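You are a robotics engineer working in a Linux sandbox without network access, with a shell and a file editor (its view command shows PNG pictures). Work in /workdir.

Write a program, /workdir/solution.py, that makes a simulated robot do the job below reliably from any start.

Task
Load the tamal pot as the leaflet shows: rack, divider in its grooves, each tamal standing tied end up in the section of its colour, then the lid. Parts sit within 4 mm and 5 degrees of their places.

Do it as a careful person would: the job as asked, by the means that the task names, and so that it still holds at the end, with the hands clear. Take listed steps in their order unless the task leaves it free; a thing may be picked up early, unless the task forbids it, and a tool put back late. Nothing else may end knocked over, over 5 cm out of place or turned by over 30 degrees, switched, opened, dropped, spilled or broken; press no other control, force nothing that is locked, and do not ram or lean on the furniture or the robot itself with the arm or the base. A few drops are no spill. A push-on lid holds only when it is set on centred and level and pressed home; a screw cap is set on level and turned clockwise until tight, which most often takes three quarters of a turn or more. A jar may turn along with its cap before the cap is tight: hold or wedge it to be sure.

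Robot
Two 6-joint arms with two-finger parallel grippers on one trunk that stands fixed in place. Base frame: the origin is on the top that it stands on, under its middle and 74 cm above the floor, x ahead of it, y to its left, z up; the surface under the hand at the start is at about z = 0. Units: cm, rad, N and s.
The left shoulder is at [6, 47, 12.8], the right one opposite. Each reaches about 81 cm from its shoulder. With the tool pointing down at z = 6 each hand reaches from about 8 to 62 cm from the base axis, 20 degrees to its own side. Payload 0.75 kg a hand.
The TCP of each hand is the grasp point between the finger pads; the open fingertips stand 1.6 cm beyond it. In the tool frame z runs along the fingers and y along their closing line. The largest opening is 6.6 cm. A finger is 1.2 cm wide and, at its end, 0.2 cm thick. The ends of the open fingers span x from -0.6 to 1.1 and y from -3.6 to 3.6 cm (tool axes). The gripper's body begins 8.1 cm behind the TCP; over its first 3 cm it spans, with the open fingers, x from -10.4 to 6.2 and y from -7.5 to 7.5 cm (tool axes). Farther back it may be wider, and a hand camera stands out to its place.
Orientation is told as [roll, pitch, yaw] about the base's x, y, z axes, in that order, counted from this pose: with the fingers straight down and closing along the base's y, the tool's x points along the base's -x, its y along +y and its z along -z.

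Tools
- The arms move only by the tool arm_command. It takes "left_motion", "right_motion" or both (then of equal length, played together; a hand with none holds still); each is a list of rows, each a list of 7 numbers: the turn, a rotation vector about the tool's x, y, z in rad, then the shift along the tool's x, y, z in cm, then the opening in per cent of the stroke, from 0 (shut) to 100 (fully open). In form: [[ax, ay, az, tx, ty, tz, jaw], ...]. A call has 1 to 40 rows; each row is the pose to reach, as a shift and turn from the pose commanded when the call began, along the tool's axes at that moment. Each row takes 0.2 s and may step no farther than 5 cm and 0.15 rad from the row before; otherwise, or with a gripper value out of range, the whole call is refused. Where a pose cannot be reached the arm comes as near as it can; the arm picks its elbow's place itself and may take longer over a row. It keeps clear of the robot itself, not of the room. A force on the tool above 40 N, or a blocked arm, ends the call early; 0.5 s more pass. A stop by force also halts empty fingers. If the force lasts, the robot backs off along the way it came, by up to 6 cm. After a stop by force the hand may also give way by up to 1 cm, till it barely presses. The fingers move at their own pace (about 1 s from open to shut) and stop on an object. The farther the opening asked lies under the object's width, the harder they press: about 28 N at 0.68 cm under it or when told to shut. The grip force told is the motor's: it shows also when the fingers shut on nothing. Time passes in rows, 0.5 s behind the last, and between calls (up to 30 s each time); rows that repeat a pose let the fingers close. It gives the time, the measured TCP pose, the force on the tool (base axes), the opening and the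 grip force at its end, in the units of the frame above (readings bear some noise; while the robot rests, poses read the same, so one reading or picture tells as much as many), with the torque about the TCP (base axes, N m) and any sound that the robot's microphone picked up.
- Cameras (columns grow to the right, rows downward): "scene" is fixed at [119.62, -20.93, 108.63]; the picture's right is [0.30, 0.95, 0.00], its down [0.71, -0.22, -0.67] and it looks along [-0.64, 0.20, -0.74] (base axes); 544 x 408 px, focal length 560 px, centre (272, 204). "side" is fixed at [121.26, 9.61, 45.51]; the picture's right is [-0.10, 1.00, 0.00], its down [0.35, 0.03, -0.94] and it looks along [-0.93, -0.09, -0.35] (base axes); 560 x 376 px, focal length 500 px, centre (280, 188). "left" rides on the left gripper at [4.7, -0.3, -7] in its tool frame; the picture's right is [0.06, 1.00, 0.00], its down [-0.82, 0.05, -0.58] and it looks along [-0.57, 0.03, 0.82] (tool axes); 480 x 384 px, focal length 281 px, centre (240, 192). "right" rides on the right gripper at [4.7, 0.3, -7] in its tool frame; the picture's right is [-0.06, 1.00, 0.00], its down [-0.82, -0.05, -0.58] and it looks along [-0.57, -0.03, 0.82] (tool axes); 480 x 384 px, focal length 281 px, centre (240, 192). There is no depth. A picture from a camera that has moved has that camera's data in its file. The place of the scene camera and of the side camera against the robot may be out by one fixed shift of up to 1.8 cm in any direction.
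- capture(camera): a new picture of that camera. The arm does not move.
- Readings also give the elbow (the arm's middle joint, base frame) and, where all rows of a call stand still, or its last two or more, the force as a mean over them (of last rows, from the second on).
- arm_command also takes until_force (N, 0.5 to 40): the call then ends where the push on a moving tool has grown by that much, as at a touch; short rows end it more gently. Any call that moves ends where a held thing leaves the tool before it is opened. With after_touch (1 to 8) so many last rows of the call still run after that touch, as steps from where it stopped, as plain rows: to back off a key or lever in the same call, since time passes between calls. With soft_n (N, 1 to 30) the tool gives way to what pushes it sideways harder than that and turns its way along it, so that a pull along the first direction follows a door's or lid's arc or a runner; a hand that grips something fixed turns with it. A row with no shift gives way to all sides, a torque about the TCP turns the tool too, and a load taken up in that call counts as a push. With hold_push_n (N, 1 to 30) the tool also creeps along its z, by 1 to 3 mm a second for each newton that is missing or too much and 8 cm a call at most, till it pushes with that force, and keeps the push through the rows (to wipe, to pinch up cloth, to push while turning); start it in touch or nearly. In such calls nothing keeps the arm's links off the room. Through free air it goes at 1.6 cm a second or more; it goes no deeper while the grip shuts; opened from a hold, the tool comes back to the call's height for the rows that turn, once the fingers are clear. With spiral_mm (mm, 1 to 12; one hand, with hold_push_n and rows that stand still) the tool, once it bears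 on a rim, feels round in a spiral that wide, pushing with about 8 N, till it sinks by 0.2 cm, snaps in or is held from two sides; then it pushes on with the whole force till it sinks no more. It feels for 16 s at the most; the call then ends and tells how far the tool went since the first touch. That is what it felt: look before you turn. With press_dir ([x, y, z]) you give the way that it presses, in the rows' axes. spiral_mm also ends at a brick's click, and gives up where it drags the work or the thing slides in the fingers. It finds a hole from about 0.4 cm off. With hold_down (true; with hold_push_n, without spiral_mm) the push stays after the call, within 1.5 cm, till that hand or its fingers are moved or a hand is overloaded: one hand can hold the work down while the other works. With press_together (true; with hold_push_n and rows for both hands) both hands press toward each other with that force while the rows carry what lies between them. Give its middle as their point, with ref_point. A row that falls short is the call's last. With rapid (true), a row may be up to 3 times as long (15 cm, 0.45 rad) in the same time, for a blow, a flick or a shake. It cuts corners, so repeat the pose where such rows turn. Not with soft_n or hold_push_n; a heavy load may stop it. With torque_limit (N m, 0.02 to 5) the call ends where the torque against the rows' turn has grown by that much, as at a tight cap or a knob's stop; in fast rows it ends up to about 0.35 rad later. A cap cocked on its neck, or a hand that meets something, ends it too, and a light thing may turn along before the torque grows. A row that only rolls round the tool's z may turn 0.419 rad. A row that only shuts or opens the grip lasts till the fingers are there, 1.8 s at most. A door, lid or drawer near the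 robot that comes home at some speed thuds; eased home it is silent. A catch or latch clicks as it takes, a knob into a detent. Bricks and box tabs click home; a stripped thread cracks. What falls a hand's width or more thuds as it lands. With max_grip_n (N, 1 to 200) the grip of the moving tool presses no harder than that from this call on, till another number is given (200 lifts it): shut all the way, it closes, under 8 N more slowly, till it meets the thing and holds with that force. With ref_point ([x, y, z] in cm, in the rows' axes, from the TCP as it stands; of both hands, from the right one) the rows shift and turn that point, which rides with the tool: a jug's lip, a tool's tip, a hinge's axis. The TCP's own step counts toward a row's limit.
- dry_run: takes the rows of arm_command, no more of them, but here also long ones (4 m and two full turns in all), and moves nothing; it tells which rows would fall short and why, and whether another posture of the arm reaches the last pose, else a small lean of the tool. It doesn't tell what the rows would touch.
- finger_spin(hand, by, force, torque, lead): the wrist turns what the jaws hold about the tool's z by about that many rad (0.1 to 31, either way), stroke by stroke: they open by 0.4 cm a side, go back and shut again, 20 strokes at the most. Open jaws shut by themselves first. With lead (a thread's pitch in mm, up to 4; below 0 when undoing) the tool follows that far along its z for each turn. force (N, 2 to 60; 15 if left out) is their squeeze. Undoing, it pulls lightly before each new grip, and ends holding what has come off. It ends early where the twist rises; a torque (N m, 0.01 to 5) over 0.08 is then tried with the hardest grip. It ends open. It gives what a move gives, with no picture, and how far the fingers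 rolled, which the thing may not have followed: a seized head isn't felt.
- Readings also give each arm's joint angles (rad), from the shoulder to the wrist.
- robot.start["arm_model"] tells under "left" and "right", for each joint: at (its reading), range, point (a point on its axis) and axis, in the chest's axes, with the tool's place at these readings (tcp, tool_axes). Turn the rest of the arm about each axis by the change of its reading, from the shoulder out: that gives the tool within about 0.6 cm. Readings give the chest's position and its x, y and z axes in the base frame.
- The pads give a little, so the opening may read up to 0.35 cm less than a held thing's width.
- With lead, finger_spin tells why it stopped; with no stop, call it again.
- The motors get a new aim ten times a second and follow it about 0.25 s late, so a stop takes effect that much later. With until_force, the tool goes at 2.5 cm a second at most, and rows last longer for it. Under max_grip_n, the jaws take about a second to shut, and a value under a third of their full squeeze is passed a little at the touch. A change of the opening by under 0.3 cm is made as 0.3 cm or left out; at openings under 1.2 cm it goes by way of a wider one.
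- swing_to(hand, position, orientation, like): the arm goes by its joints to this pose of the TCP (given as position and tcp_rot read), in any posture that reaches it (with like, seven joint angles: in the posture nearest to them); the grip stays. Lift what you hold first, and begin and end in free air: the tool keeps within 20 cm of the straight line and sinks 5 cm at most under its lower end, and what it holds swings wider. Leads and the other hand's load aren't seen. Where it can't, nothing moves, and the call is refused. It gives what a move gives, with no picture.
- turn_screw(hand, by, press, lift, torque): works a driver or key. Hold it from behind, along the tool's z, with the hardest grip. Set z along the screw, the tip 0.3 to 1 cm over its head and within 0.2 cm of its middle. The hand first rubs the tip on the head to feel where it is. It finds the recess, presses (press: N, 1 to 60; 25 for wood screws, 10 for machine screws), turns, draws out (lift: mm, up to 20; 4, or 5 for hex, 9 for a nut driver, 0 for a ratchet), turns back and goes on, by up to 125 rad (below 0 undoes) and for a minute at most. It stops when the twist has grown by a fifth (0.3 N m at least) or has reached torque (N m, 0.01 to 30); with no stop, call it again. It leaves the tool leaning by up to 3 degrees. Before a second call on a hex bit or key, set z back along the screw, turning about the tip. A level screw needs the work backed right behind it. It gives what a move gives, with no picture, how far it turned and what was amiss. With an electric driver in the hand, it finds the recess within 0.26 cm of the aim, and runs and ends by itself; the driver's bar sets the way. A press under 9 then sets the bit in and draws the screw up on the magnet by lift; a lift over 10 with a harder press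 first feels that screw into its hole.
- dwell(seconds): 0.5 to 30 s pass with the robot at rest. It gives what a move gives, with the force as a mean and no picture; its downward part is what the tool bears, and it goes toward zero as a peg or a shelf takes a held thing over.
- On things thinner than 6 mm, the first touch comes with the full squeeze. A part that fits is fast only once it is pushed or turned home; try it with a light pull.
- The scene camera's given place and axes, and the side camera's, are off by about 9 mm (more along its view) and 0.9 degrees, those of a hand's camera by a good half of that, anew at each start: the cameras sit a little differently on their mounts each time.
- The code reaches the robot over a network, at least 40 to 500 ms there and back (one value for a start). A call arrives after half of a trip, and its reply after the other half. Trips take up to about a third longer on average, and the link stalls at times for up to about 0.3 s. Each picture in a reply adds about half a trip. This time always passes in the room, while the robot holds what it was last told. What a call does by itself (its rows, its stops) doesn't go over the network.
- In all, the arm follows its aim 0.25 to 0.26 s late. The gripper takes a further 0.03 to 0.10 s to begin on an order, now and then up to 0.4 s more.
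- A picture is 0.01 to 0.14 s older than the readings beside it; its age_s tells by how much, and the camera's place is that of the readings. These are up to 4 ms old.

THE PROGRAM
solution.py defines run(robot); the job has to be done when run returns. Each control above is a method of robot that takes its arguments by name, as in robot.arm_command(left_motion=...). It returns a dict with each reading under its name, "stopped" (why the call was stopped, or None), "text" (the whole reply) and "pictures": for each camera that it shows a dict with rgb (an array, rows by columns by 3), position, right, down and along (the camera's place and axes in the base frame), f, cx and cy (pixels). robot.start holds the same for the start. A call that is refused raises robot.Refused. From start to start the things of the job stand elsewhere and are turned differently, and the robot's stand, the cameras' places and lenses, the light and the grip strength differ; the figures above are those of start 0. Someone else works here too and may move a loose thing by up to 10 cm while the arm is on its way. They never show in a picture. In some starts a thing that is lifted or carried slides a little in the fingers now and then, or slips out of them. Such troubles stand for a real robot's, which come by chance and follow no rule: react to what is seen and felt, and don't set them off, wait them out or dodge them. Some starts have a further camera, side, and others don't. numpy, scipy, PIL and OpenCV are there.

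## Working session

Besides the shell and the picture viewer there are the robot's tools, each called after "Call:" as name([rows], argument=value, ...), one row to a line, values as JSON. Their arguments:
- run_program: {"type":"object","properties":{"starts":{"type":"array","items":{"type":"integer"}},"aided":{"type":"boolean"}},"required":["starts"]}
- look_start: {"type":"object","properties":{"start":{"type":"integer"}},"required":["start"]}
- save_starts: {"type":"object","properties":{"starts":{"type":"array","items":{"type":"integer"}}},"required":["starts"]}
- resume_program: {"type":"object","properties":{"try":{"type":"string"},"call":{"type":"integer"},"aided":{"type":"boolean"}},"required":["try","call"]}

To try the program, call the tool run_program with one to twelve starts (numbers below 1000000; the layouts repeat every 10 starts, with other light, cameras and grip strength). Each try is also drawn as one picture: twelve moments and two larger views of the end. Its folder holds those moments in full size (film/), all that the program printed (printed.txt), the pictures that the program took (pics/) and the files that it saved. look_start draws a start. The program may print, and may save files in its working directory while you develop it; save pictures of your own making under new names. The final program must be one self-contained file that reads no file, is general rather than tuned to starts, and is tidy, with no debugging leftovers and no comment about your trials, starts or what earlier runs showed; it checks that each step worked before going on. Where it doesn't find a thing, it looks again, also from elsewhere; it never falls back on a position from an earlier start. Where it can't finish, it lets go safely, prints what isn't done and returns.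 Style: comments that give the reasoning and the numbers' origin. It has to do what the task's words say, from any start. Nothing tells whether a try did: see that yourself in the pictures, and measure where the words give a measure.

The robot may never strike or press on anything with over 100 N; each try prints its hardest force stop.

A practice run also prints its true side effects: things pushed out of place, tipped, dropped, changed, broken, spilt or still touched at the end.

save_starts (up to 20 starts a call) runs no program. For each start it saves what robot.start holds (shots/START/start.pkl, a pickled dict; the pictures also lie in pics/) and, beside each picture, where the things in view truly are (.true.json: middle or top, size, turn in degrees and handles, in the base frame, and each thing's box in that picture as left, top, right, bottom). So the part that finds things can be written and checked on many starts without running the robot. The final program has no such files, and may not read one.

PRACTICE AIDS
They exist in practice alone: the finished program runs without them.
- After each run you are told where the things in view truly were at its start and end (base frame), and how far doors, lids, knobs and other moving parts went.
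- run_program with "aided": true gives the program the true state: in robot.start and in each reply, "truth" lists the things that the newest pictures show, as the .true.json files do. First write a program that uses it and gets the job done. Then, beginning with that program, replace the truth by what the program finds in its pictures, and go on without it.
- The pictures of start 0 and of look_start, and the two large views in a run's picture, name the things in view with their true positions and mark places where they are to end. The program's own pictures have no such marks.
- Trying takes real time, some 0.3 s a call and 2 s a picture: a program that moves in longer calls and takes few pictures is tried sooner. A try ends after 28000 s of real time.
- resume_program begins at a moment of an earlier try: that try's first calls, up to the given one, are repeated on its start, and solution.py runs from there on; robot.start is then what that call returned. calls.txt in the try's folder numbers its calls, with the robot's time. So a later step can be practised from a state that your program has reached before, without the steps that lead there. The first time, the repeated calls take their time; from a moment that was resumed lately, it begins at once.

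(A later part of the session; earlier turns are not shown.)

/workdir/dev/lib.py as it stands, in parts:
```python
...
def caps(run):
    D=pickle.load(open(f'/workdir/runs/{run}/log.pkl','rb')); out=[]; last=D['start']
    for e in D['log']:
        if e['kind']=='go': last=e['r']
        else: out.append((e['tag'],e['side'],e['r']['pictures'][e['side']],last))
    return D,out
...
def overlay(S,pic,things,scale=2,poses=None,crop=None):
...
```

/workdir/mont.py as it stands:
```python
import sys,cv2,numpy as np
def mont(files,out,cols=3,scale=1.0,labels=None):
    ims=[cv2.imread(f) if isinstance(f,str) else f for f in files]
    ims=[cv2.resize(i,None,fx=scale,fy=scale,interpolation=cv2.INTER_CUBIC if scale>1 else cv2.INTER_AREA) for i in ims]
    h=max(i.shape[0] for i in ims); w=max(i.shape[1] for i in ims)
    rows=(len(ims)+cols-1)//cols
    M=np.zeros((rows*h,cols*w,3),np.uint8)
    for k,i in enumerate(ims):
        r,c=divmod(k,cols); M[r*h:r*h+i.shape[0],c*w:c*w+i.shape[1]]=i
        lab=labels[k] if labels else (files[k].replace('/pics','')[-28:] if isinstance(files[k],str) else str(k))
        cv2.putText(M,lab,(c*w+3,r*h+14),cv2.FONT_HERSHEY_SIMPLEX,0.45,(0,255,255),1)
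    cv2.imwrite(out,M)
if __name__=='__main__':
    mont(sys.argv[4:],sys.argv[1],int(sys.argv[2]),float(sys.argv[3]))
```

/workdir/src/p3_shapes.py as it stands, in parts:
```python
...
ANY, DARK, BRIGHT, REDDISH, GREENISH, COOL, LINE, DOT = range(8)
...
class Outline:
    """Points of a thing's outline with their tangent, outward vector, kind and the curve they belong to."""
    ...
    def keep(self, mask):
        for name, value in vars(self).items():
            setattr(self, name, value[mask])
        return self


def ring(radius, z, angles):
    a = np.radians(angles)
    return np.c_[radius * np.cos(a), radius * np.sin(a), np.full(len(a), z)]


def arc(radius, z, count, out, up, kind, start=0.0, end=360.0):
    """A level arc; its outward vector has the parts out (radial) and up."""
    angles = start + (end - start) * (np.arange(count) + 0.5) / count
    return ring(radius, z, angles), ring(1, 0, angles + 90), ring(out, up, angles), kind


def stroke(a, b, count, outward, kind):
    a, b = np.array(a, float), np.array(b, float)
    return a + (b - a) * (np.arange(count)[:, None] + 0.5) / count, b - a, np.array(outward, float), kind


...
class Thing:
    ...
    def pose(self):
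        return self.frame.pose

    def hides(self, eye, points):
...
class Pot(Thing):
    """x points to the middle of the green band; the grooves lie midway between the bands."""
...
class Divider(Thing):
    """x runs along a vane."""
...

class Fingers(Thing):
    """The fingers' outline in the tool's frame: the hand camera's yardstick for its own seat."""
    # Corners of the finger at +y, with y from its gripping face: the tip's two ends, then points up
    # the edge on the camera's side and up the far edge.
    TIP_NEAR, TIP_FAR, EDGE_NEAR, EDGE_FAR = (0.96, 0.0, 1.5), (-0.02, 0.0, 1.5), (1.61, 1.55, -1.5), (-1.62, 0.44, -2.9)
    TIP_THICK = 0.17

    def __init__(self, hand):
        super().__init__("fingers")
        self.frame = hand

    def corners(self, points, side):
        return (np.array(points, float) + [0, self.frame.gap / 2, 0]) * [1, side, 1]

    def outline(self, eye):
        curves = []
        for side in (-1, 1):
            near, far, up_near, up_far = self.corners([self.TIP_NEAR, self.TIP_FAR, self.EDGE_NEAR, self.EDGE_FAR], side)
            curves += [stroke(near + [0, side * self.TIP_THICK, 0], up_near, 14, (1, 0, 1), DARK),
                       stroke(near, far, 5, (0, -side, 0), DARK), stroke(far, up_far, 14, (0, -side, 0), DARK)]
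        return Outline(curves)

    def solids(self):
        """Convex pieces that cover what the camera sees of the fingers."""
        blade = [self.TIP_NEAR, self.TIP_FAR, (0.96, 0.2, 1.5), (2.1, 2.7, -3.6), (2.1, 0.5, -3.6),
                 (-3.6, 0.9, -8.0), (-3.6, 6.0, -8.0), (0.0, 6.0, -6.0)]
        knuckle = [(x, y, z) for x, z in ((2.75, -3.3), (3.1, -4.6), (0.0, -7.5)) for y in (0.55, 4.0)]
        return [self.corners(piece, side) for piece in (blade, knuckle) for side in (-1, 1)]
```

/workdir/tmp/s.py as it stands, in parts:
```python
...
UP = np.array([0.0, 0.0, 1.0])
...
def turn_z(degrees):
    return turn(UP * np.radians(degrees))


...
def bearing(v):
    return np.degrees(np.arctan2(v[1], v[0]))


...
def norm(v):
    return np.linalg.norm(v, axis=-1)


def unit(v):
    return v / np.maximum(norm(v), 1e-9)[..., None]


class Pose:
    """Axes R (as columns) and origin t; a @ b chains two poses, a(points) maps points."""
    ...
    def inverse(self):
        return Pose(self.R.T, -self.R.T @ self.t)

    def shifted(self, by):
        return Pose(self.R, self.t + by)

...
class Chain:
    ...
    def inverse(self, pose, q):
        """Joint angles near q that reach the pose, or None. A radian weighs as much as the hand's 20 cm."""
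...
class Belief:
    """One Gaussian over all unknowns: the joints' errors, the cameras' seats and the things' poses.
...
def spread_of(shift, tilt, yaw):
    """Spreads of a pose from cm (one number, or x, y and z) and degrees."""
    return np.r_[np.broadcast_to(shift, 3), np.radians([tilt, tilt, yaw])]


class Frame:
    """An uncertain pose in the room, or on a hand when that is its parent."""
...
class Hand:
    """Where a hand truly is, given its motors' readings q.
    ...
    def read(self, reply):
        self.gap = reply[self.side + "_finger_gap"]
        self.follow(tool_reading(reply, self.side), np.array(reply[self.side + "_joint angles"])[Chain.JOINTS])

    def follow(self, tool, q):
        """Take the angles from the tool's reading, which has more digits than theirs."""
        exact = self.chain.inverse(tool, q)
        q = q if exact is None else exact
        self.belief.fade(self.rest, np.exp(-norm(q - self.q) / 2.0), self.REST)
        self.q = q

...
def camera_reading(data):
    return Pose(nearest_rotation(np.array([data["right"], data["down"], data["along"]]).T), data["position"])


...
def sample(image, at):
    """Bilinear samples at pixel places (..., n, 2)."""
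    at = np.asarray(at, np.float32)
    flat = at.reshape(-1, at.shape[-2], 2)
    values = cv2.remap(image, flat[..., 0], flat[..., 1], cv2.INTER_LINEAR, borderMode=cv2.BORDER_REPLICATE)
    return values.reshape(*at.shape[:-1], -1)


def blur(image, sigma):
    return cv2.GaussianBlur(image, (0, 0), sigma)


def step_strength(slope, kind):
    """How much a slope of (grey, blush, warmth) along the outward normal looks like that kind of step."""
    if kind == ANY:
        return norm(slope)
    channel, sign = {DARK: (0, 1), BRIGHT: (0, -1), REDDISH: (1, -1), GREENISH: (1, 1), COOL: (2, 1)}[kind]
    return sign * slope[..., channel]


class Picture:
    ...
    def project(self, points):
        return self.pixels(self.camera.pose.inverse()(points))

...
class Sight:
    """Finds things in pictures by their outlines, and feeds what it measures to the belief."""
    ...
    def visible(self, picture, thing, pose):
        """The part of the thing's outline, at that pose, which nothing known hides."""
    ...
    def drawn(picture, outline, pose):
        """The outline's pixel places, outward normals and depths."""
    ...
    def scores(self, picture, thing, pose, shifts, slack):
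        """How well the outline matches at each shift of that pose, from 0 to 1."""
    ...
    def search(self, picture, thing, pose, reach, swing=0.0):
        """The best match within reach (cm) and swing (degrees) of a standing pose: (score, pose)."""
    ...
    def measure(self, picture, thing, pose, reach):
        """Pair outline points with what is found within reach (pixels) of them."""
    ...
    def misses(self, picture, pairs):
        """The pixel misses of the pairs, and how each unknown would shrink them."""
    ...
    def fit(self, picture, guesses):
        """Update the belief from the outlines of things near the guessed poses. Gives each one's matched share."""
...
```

View /workdir/tmp/m.png

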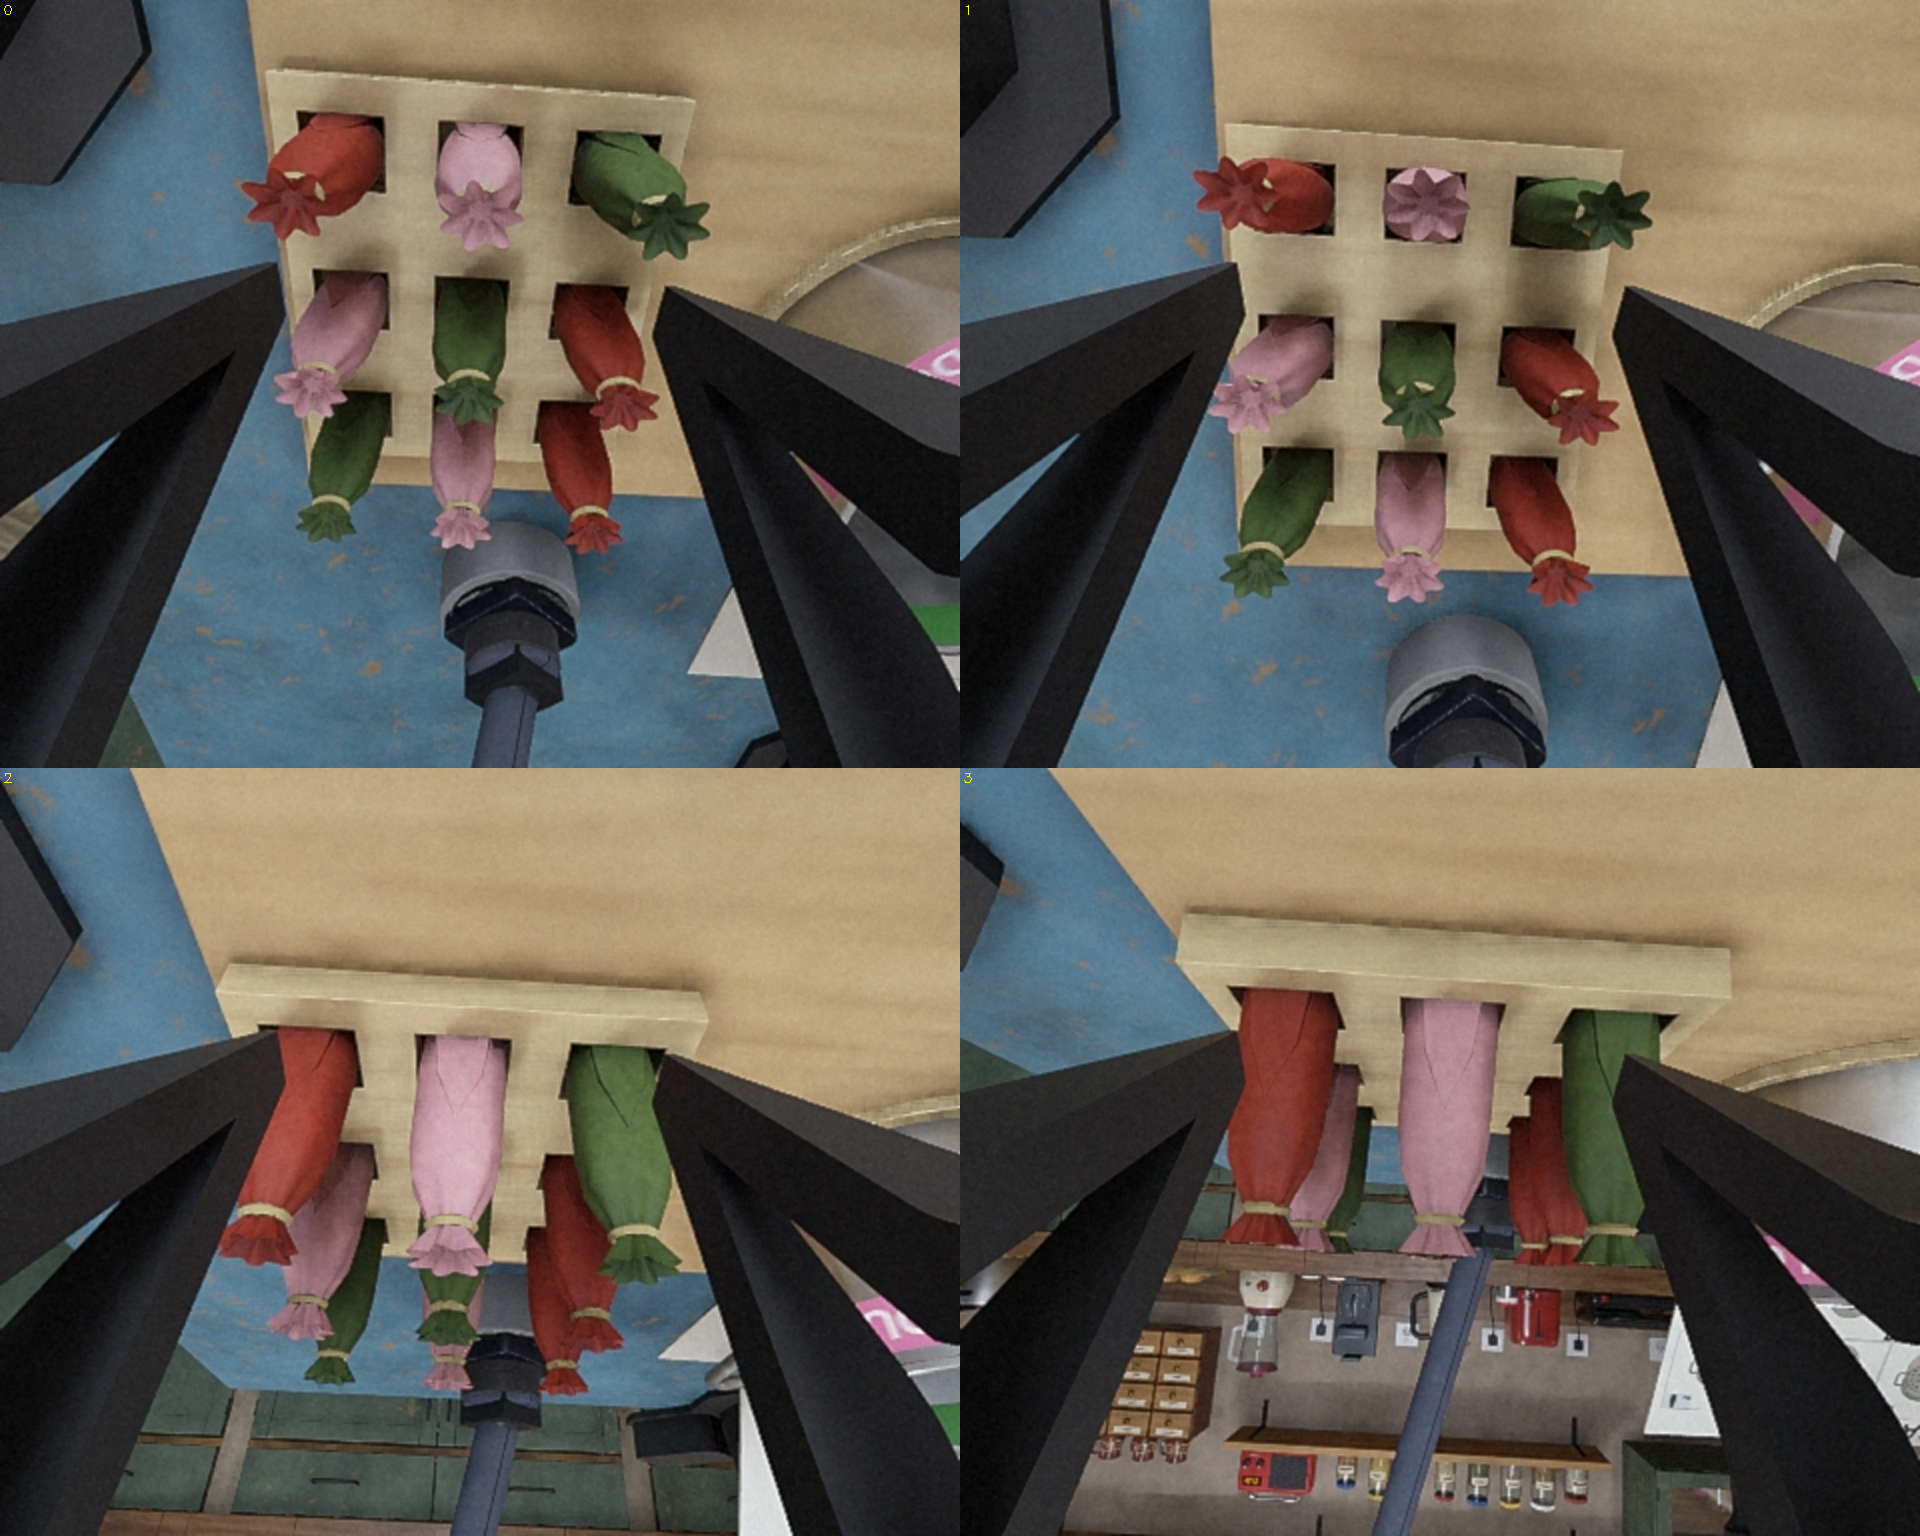

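```bash
cd /workdir && python - <<'E'
s=open('src/p3_shapes.py').read()
new='''class Tamal(Thing):
    """x runs along the wider side, toward one of the frill's seven points."""
    SYMMETRY = 360.0
    HEIGHT, TIE, TIE_Z, FRILL, NOTCH, NOTCH_Z = 10.4, 0.98, 8.7, 1.48, 1.0, 10.3
    # Height, half width and half depth of the body's sections.
    PROFILE = ((0.0, 1.5, 1.1), (0.8, 1.72, 1.32), (2.5, 1.8, 1.4), (4.5, 1.8, 1.4), (6.0, 1.72, 1.34),
               (7.0, 1.5, 1.2), (7.8, 1.2, 1.0), (8.6, 0.85, 0.8))
    SQUARE = 2.6            # the sections' exponent, between an ellipse's 2 and a rectangle's infinity
    TUBES, DISCS = ((1.25, 0.3, 6.8), (0.75, 6.8, 10.0)), ((1.2, 10.2), (1.2, 6.6))

    def __init__(self, colour):
        super().__init__(colour + " tamal")
        self.colour, self.kind = colour, GREENISH if colour == "green" else REDDISH

    def skin(self):
        """The body as a grid of points, by height and bearing, and their normals."""
        levels, widths, depths = np.array(self.PROFILE).T
        z = np.linspace(0, levels[-1], 15)[:, None]
        c, s = ring(1, 0, np.arange(0, 360, 12)).T[:2]
        size = (np.abs(c) ** self.SQUARE + np.abs(s) ** self.SQUARE) ** (-1 / self.SQUARE)
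        grid = np.stack([np.interp(z, levels, widths) * size * c, np.interp(z, levels, depths) * size * s, z + 0 * c], -1)
        return grid, unit(np.cross(np.roll(grid, -1, 1) - np.roll(grid, 1, 1), np.gradient(grid, axis=0)))

    def outline(self, eye):
        grid, normals = self.skin()
        square = np.sum(normals * (eye - grid), axis=-1)
        # The flanks lie where the skin turns away from the eye.
        ahead, normals_ahead, square_ahead = (np.roll(a, -1, 1) for a in (grid, normals, square))
        curves = []
        for crossing in ((square > 0) & (square_ahead <= 0), (square <= 0) & (square_ahead > 0)):
            part = (square[crossing] / (square - square_ahead)[crossing])[:, None]
            points = grid[crossing] + part * (ahead - grid)[crossing]
            outward = normals[crossing] + part * (normals_ahead - normals)[crossing]
            curves.append((points, np.cross(outward, eye - points), outward, self.kind))
        front = square[0] > 0.3 * norm(eye)
        curves.append((grid[0, front], np.cross(normals[0, front], UP), -UP, self.kind))
        near = bearing(eye)
        curves.append(arc(self.TIE, self.TIE_Z, 6, 0.5, 1, self.kind, near - 55, near + 55))
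        points = ring(self.FRILL, self.HEIGHT, np.arange(7) * 360 / 7)
        for side in (-1, 1):
            notches = ring(self.NOTCH, self.NOTCH_Z, (np.arange(7) + side / 2) * 360 / 7)
            curves += [stroke(a, b, 2, b - a * 0.5, self.kind) for a, b in zip(points, notches)]
        outline = Outline(curves)
        # The frill's edge doesn't show against the tamal's own husk.
        behind = self.hides(eye, outline.points + 12 * unit(outline.points - eye))
        return outline.keep((outline.curve < 4) | ~behind)


class Fingers(Thing):'''
s=s.replace('class Fingers(Thing):',new)
open('src/p3_shapes.py','w').write(s)
E
cd dev && cat > t10.py <<'E'
from lib import *
from scipy.optimize import least_squares
D,C=caps('004_start4')
TAM={'green':[(13.4,19.1),(22.6,19.8),(4.2,18.4)],'red':[(14.1,28.3),(12.7,9.9),(17.7,14.8)],'pink':[(18.4,24.0),(9.2,23.3),(8.5,14.1)]}
pot,div=Pot('pot'),Divider('div')
for it in range(4):
    B=Belief(); h=Hand(B,D['start'],'left'); F=Fingers(h); S=Sight(B)
    for t,xy,yaw in((pot,(27.95,-1.1),225),(div,(50.74,1.18),105)):
        t.frame=Frame(B,Pose(turn_z(yaw),(*xy,1.2)),spread_of([.04,.04,.01],.01,.1)); S.things.append(t)
    T=[]
    for c in TAM:
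        for xy in TAM[c]:
            t=Tamal(c); t.frame=Frame(B,Pose(turn_z(-45),(*xy,1.2)),spread_of([.03,.03,.005],.05,.1)); T.append(t); S.things.append(t)
    first=True; ims=[]; data_=[]
    for tag,side,data,last in C:
        if side!='left' or tag[:3] not in('pot','div','tra'): continue
        h.read(last); h.follow(camera_reading(data)@h.mount.inverse(),h.q); pic=Picture(data,h.camera,F)
        if first: first=False; B.x[h.camera.block][:3]=[.18,.1,-.47]; S.fit(pic,{F:h.pose})
        if tag[:3]!='tra':
            t=pot if tag[:3]=='pot' else div; sc,pose=S.search(pic,t,t.pose,2,3); S.fit(pic,{t:pose}); continue
        sh=np.array([(x,y,0) for x in np.arange(-1.5,1.5,.1) for y in np.arange(-1.5,1.5,.1)])
        sc=sum(S.scores(pic,t,t.pose,sh,1) for t in T); b=sh[sc.argmax()]
        r=S.fit(pic,{t:t.pose.shifted(b) for t in T}); print(tag,b,sc.max()/9,np.array(list(r.values())),S.surprise)
        ims.append(overlay(S,pic,T,2))
        for t in T:
            p=S.measure(pic,t,t.pose,2.5); m=S.misses(pic,p)[0]; d=norm(t.pose(p['points'])-pic.camera.pose.t)/pic.f
            data_+= [(*P,c,mm*dd,*t.pose.inverse()(pic.camera.pose.t)) for P,c,mm,dd in zip(p['points'],p['curve'],m,d)]
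    A=np.array(data_)
    fl=A[A[:,3]<2]; prof=np.array(Tamal.PROFILE)
    for z in np.unique(fl[:,2].round(2)):
        a=fl[np.abs(fl[:,2]-z)<.01]; w=np.abs(a[:,0])>1.3*np.abs(a[:,1])
        print('z %.2f  wide %.3f (%d) deep %.3f (%d)'%(z,np.median(a[w,4]) if w.any() else 0,w.sum(),np.median(a[~w,4]) if (~w).any() else 0,(~w).sum()))
    print('tie',np.median(A[A[:,3]==3,4]))
    fr=A[A[:,3]>3]; tip=norm(fr[:,:2])>1.2; el=np.degrees(np.arctan2(fr[:,7]-10.4,norm(fr[:,5:7])))
    for lo,hi in((0,35),(35,60),(60,90)): 
        k=(el>lo)&(el<hi); print('frill',lo,hi,np.median(fr[tip&k,4]),np.median(fr[~tip&k,4]),k.sum())
    break
mont(ims,'../tmp/m.png',2,1)
E
python t10.py
```

```text
tray0 [ 0.  -0.1  0. ] 0.37734347778458627 [0.42 0.37 0.22 0.36 0.34 0.37 0.39 0.43 0.4 ] 2.395273112105129
tray1 [ 0.  -0.1  0. ] 0.36474847126393967 [0.21 0.47 0.26 0.5  0.35 0.42 0.5  0.49 0.46] 2.1074062227764183
tray2 [-0.4 -0.1  0. ] 0.33841214731357666 [0.2  0.25 0.06 0.28 0.24 0.17 0.34 0.35 0.42] 1.8189733586269543
tray3 [-0.4 -0.2  0. ] 0.2960622525279087 [0.02 0.51 0.23 0.46 0.68 0.46 0.46 0.55 0.52] 2.6891782932261306
z 0.00  wide -0.083 (12) deep -0.124 (5)
z 0.61  wide -0.110 (20) deep 0.015 (6)
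z 1.23  wide -0.053 (41) deep 0.064 (3)
z 1.84  wide -0.052 (41) deep 0.013 (5)
z 2.46  wide -0.060 (41) deep 0.037 (8)
z 3.07  wide -0.105 (39) deep 0.024 (7)
z 3.69  wide -0.139 (40) deep 0.015 (7)
z 4.30  wide -0.141 (37) deep 0.014 (7)
z 4.91  wide -0.122 (44) deep 0.032 (5)
z 5.53  wide -0.120 (44) deep 0.029 (7)
z 6.14  wide -0.101 (41) deep -0.003 (5)
z 6.76  wide -0.033 (38) deep -0.002 (4)
z 7.37  wide 0.035 (34) deep 0.101 (3)
z 7.99  wide 0.035 (32) deep 0.039 (4)
z 8.60  wide 0.062 (25) deep 0.000 (1)
tie 0.24162646719457376
frill 0 35 -0.031093164964032406 -0.0006759092367071883 243
frill 35 60 -0.009123918101925957 -0.055615994107083754 55
frill 60 90 -0.037457295034832215 nan 36
numpy/_core/fromnumeric.py:3860: RuntimeWarning: Mean of empty slice.
  return _methods._mean(a, axis=axis, dtype=dtype,
numpy/_core/_methods.py:144: RuntimeWarning: invalid value encountered in scalar divide
  ret = ret.dtype.type(ret / rcount)
```

View /workdir/tmp/m.png

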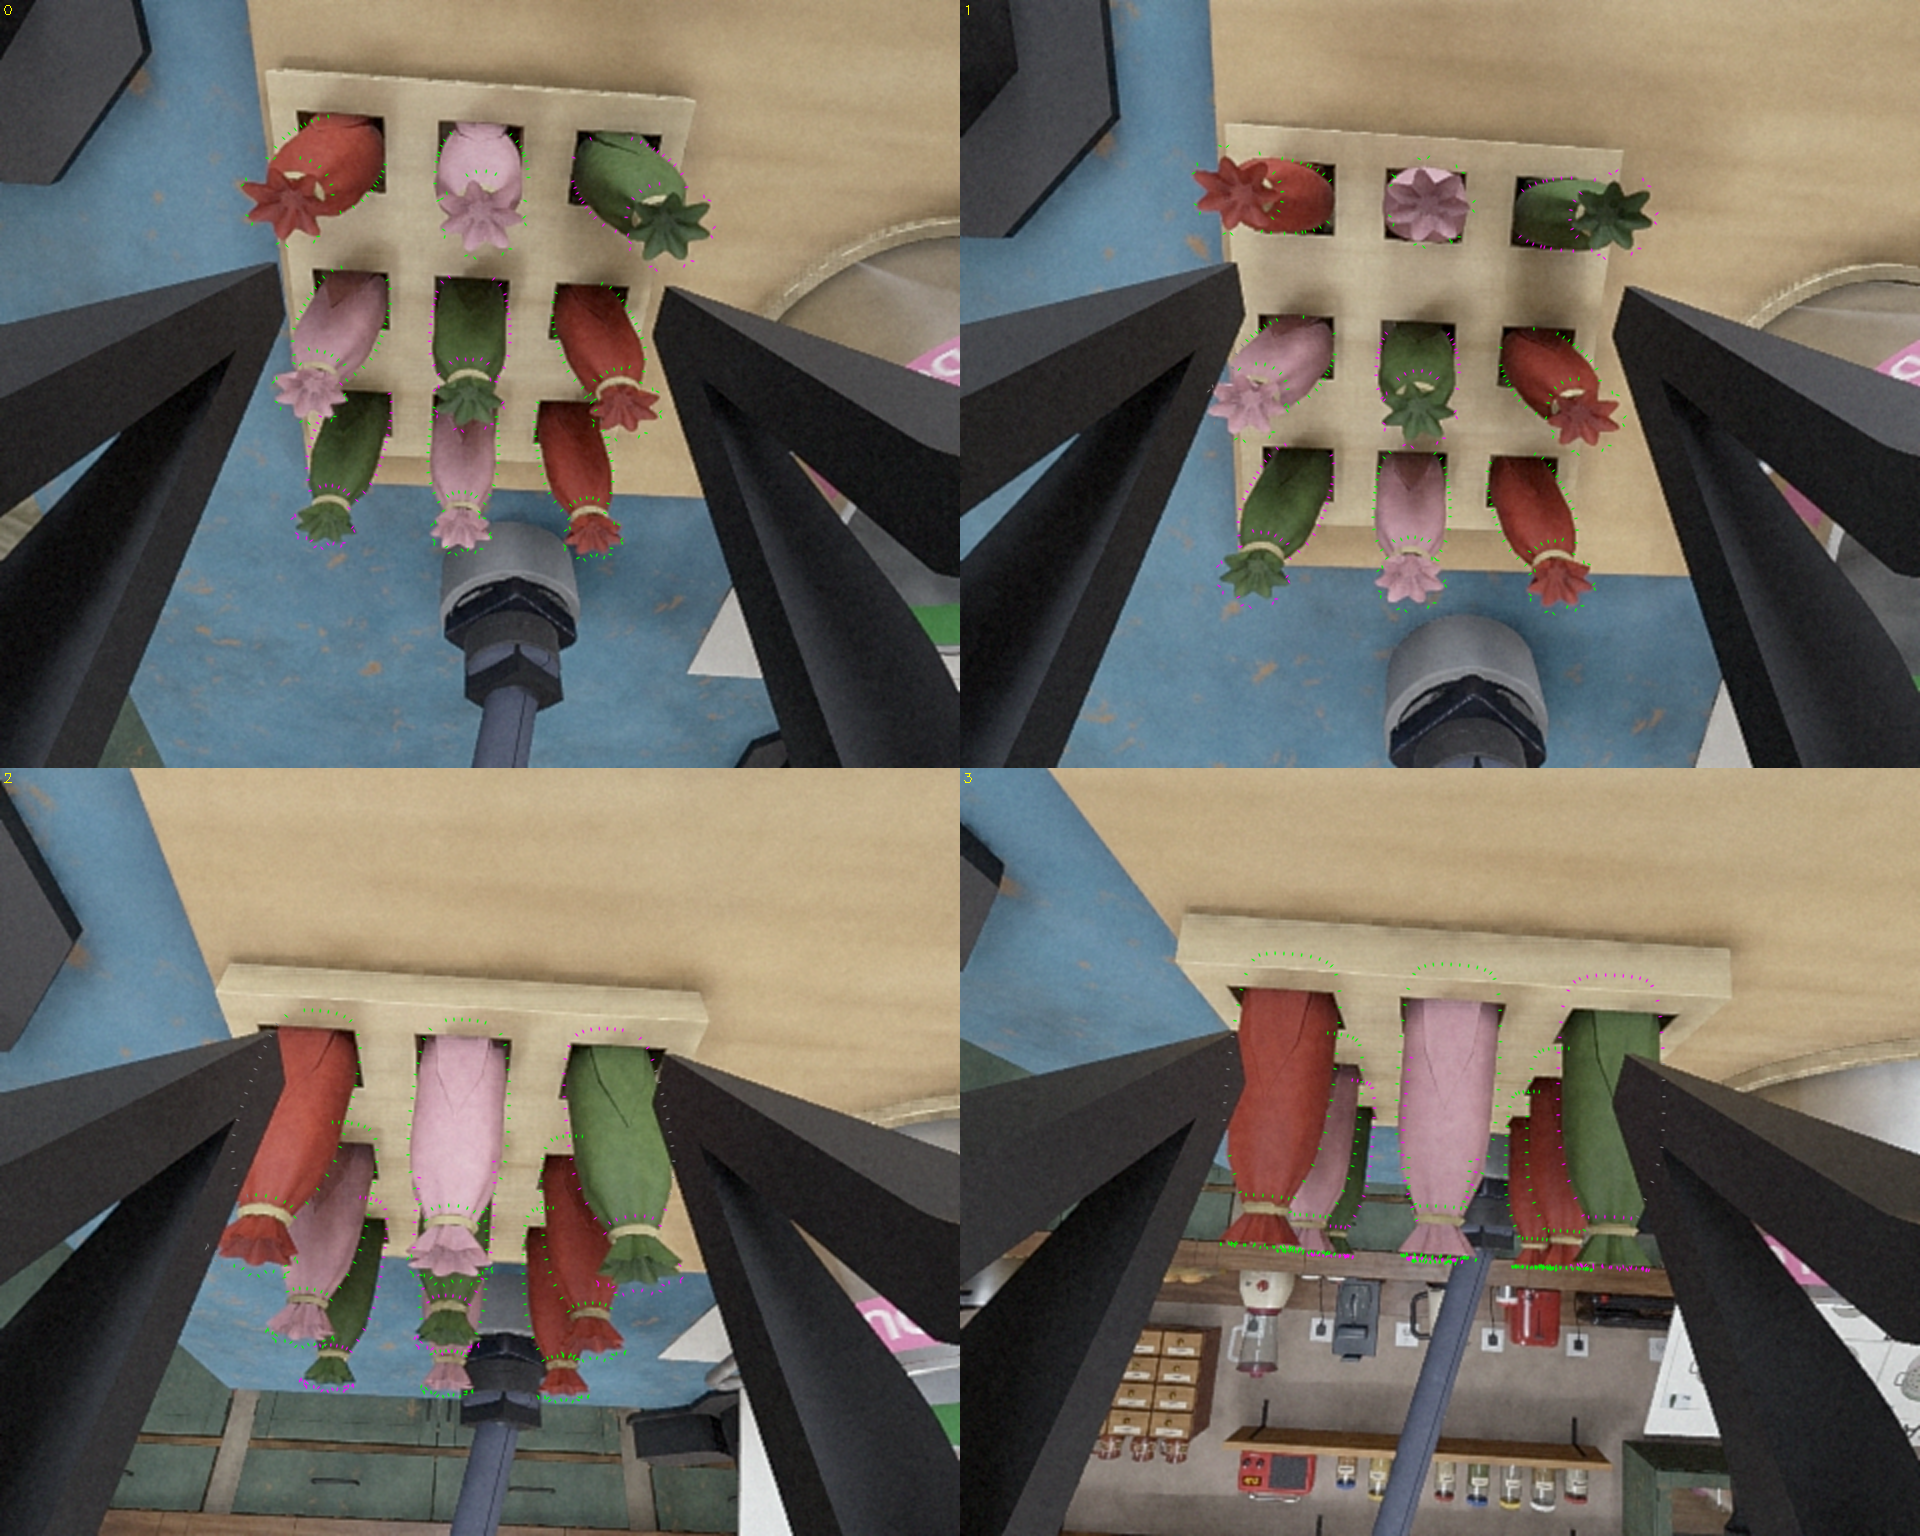

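```bash
cd /workdir && python - <<'E'
s=open('src/p3_shapes.py').read()
s=s.replace('''        self.colour, self.kind = colour, GREENISH if colour == "green" else REDDISH
''','''        self.colour, self.kind = colour, GREENISH if colour == "green" else REDDISH
        self.in_tray = True
''')
s=s.replace('''        return outline.keep((outline.curve < 4) | ~behind)''','''        return outline.keep(((outline.curve < 4) | ~behind) & (outline.points[:, 2] > self.POCKET * self.in_tray - 0.1))''')
s=s.replace('''    SQUARE = 2.6 ''','''    POCKET = 2.0            # how deep it stands in the tray
    SQUARE = 2.6 ''')
s=s.replace("10.4, 0.98, 8.7, 1.48, 1.0, 10.3","10.4, 0.95, 8.95, 1.42, 1.0, 10.3")
s=s.replace('''((0.0, 1.5, 1.1), (0.8, 1.72, 1.32), (2.5, 1.8, 1.4), (4.5, 1.8, 1.4), (6.0, 1.72, 1.34),
               (7.0, 1.5, 1.2), (7.8, 1.2, 1.0), (8.6, 0.85, 0.8))''','''((0.0, 1.5, 1.1), (0.8, 1.66, 1.34), (2.5, 1.7, 1.4), (4.5, 1.66, 1.4), (6.0, 1.6, 1.34),
               (7.0, 1.48, 1.22), (7.8, 1.23, 1.05), (8.8, 0.85, 0.8))''')
open('src/p3_shapes.py','w').write(s)
s=open('dev/t10.py').read()
s=s.replace("ims.append(overlay(S,pic,T,2))","ims.append(overlay(S,pic,T,4)[{'tray0':slice(150,850),'tray1':slice(250,950),'tray2':slice(450,1150),'tray3':slice(400,1100)}[tag],450:1450])")
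open('dev/t10.py','w').write(s)
E
cd dev; python t10.py 2>/dev/null
```

```text
tray0 [ 0.  -0.1  0. ] 0.4212096236315377 [0.55 0.43 0.38 0.5  0.48 0.56 0.57 0.51 0.49] 3.3996088790591066
tray1 [0. 0. 0.] 0.3759277268413737 [0.5  0.44 0.49 0.45 0.59 0.43 0.35 0.48 0.5 ] 1.1835514072946018
tray2 [-0.1  0.1  0. ] 0.4170694874829613 [0.39 0.51 0.17 0.5  0.83 0.29 0.57 0.56 0.57] 2.213114462217479
tray3 [0.1 0.3 0. ] 0.3698631771098968 [0.   0.86 0.33 0.77 0.9  0.66 0.8  0.78 0.52] 1.6517567463078973
z 2.51  wide 0.015 (41) deep 0.043 (7)
z 3.14  wide -0.005 (39) deep 0.040 (8)
z 3.77  wide -0.022 (40) deep 0.024 (8)
z 4.40  wide -0.030 (41) deep 0.002 (8)
z 5.03  wide -0.006 (42) deep -0.007 (8)
z 5.66  wide -0.001 (42) deep 0.012 (9)
z 6.29  wide -0.009 (42) deep 0.005 (6)
z 6.91  wide -0.005 (40) deep 0.004 (4)
z 7.54  wide 0.040 (34) deep 0.156 (5)
z 8.17  wide 0.030 (33) deep 0.010 (4)
z 8.80  wide 0.016 (26) deep 0.000 (0)
tie 0.07987938184688242
frill 0 35 -0.03111655590466235 -0.007087172399699064 283
frill 35 60 -0.006626811381517617 -0.03529313307164914 51
frill 60 90 -0.022392578829223728 nan 42
```

View /workdir/tmp/m.png

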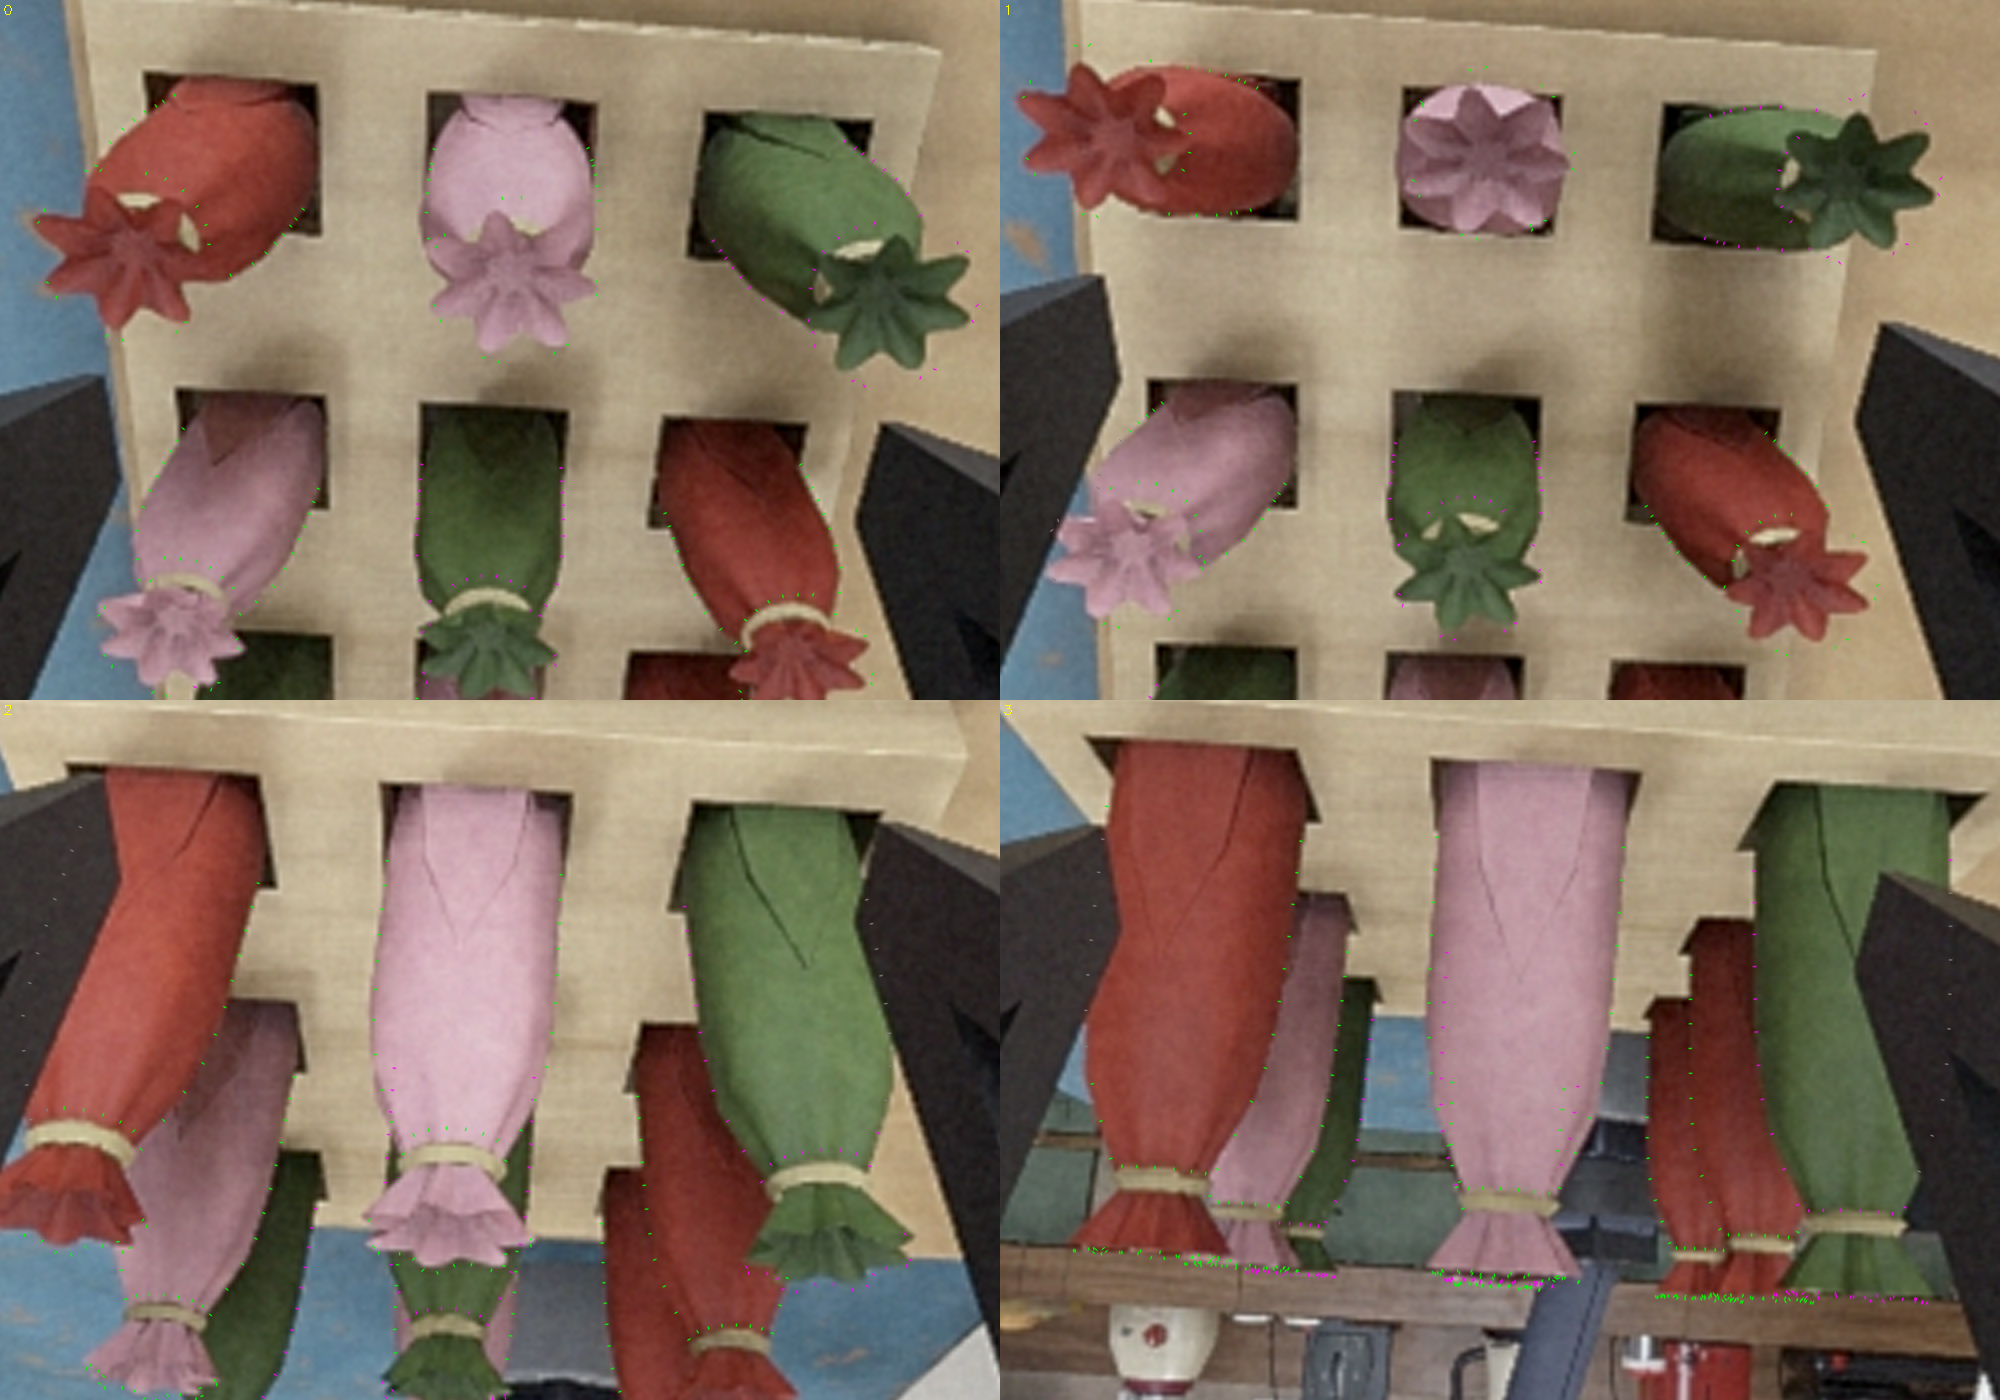

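```bash
cd /workdir/dev && cat > t11.py <<'E'
from lib import *
from scipy.optimize import minimize
D,C=caps('004_start4')
TAM={'green':[(13.4,19.1),(22.6,19.8),(4.2,18.4)],'red':[(14.1,28.3),(12.7,9.9),(17.7,14.8)],'pink':[(18.4,24.0),(9.2,23.3),(8.5,14.1)]}
pot,div=Pot('pot'),Divider('div')
class Fix:
    def __init__(s,p,l): s.pose=p; s.local=l
Tamal.HEIGHT=Tamal.NOTCH_Z=10.2
for it in range(3):
    B=Belief(); h=Hand(B,D['start'],'left'); F=Fingers(h); S=Sight(B)
    for t,xy,yaw in((pot,(27.95,-1.1),225),(div,(50.74,1.18),105)):
        t.frame=Frame(B,Pose(turn_z(yaw),(*xy,1.2)),spread_of([.04,.04,.01],.01,.1)); S.things.append(t)
    T=[]
    for c in TAM:
        for xy in TAM[c]:
            t=Tamal(c); t.frame=Frame(B,Pose(turn_z(-45),(*xy,1.2)),spread_of([.03,.03,.005],.05,.1)); T.append(t); S.things.append(t)
    first=True; pics=[]
    for tag,side,data,last in C:
        if side!='left' or tag[:3] not in('pot','div','tra'): continue
        h.read(last); h.follow(camera_reading(data)@h.mount.inverse(),h.q); pic=Picture(data,h.camera,F)
        if first: first=False; B.x[h.camera.block][:3]=[.18,.1,-.47]; S.fit(pic,{F:h.pose})
        if tag[:3]!='tra':
            t=pot if tag[:3]=='pot' else div; sc,pose=S.search(pic,t,t.pose,2,3); S.fit(pic,{t:pose}); continue
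        sh=np.array([(x,y,0) for x in np.arange(-1.5,1.5,.1) for y in np.arange(-1.5,1.5,.1)])
        sc=sum(S.scores(pic,t,t.pose,sh,1) for t in T); b=sh[sc.argmax()]
        r=S.fit(pic,{t:t.pose.shifted(b) for t in T}); print(tag,np.array(list(r.values())))
        pic.camera=Fix(h.camera.pose,h.camera.local); pic.g=[cv2.Sobel(blur(pic.channels,1.0),-1,*d,scale=.125) for d in((1,0),(0,1))]; pics.append(pic)
    S2=Sight(B)
    def strength(t,pose,sel):
        tot=0
        for pic in pics[:3]+pics[3:]*(sel==3):
            o=S2.visible(pic,t,pose); o.keep(o.curve==3 if sel==3 else o.curve>3)
            if not len(o.points): continue
            at,n,d=S.drawn(pic,o,pose); g=sample(pic.g[0],at)*n[:,:1]+sample(pic.g[1],at)*n[:,1:]
            tot+=np.clip(step_strength(g,t.kind),0,.04).sum()
        return tot
    for names,sel in((['HEIGHT','FRILL','NOTCH','NOTCH_Z'],4),(['TIE','TIE_Z'],3)):
        def f(v):
            for n,x in zip(names,v): setattr(Tamal,n,x)
            return -sum(strength(t,t.pose,sel) for t in T)
        v=np.array([getattr(Tamal,n) for n in names]); r=minimize(f,v,method='Nelder-Mead',options=dict(initial_simplex=np.vstack([v,v+.12*np.eye(len(v))]),maxfev=70)); f(r.x); print(names,r.x,r.fun)
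for t in T:
    a=np.arange(-24,25,4); print(t.name,a[np.argmax([strength(t,t.pose@Pose(turn_z(k)),4) for k in a])],end='; ')
E
python t11.py
```

```text
tray0 [0.6  0.43 0.48 0.5  0.57 0.54 0.64 0.55 0.59]
tray1 [0.53 0.47 0.41 0.38 0.55 0.46 0.4  0.5  0.5 ]
tray2 [0.55 0.64 0.28 0.62 0.71 0.4  0.65 0.79 0.61]
tray3 [0.   0.64 0.38 0.61 0.86 0.53 0.83 0.83 0.3 ]
['HEIGHT', 'FRILL', 'NOTCH', 'NOTCH_Z'] [10.2   1.32  1.2  10.2 ] -10.347249714870387
['TIE', 'TIE_Z'] [0.72 8.84] -4.67540997410198
tray0 [0.59 0.53 0.57 0.5  0.62 0.6  0.51 0.55 0.61]
tray1 [0.6  0.46 0.4  0.4  0.6  0.52 0.38 0.5  0.49]
tray2 [0.46 0.57 0.23 0.65 0.68 0.44 0.63 0.72 0.67]
tray3 [0.   0.88 0.42 0.79 0.92 0.66 0.9  0.88 0.48]
['HEIGHT', 'FRILL', 'NOTCH', 'NOTCH_Z'] [10.18  1.3   1.2  10.21] -11.195999485329658
['TIE', 'TIE_Z'] [0.61 8.83] -4.638177142382804
tray0 [0.67 0.56 0.59 0.47 0.62 0.64 0.51 0.61 0.67]
tray1 [0.6  0.46 0.56 0.4  0.7  0.6  0.41 0.6  0.61]
tray2 [0.44 0.59 0.23 0.68 0.68 0.47 0.67 0.74 0.67]
tray3 [0.   0.87 0.43 0.75 0.9  0.59 0.83 0.89 0.45]
['HEIGHT', 'FRILL', 'NOTCH', 'NOTCH_Z'] [10.18  1.3   1.2  10.21] -11.222358466957779
['TIE', 'TIE_Z'] [0.61 8.83] -4.643044994590939
green tamal 0; green tamal -12; green tamal -16; red tamal 0; red tamal -16; red tamal -16; pink tamal -4; pink tamal -8; pink tamal 24; 
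```

```bash
cd /workdir/dev && cat >> t11.py <<'E'
ims=[]
g=np.linspace(-2,2,200); X,Y=np.meshgrid(g,-g)
for pic in pics[:2]:
    for t in T:
        P=t.pose(np.stack([X,Y,10.2+0*X],-1)); im=(sample(pic.rgb,pic.project(P))[...,::-1]**.7*255).astype(np.uint8).copy()
        cv2.circle(im,(100,100),int(1.45*50),(255,255,255),1); cv2.circle(im,(100,100),2,(255,255,255),1); ims.append(im)
mont(ims,'../tmp/m.png',9,1)
E
sed -i 's/for it in range(3)/for it in range(1)/' t11.py; python t11.py >/dev/null
```

```text
(no output)
```

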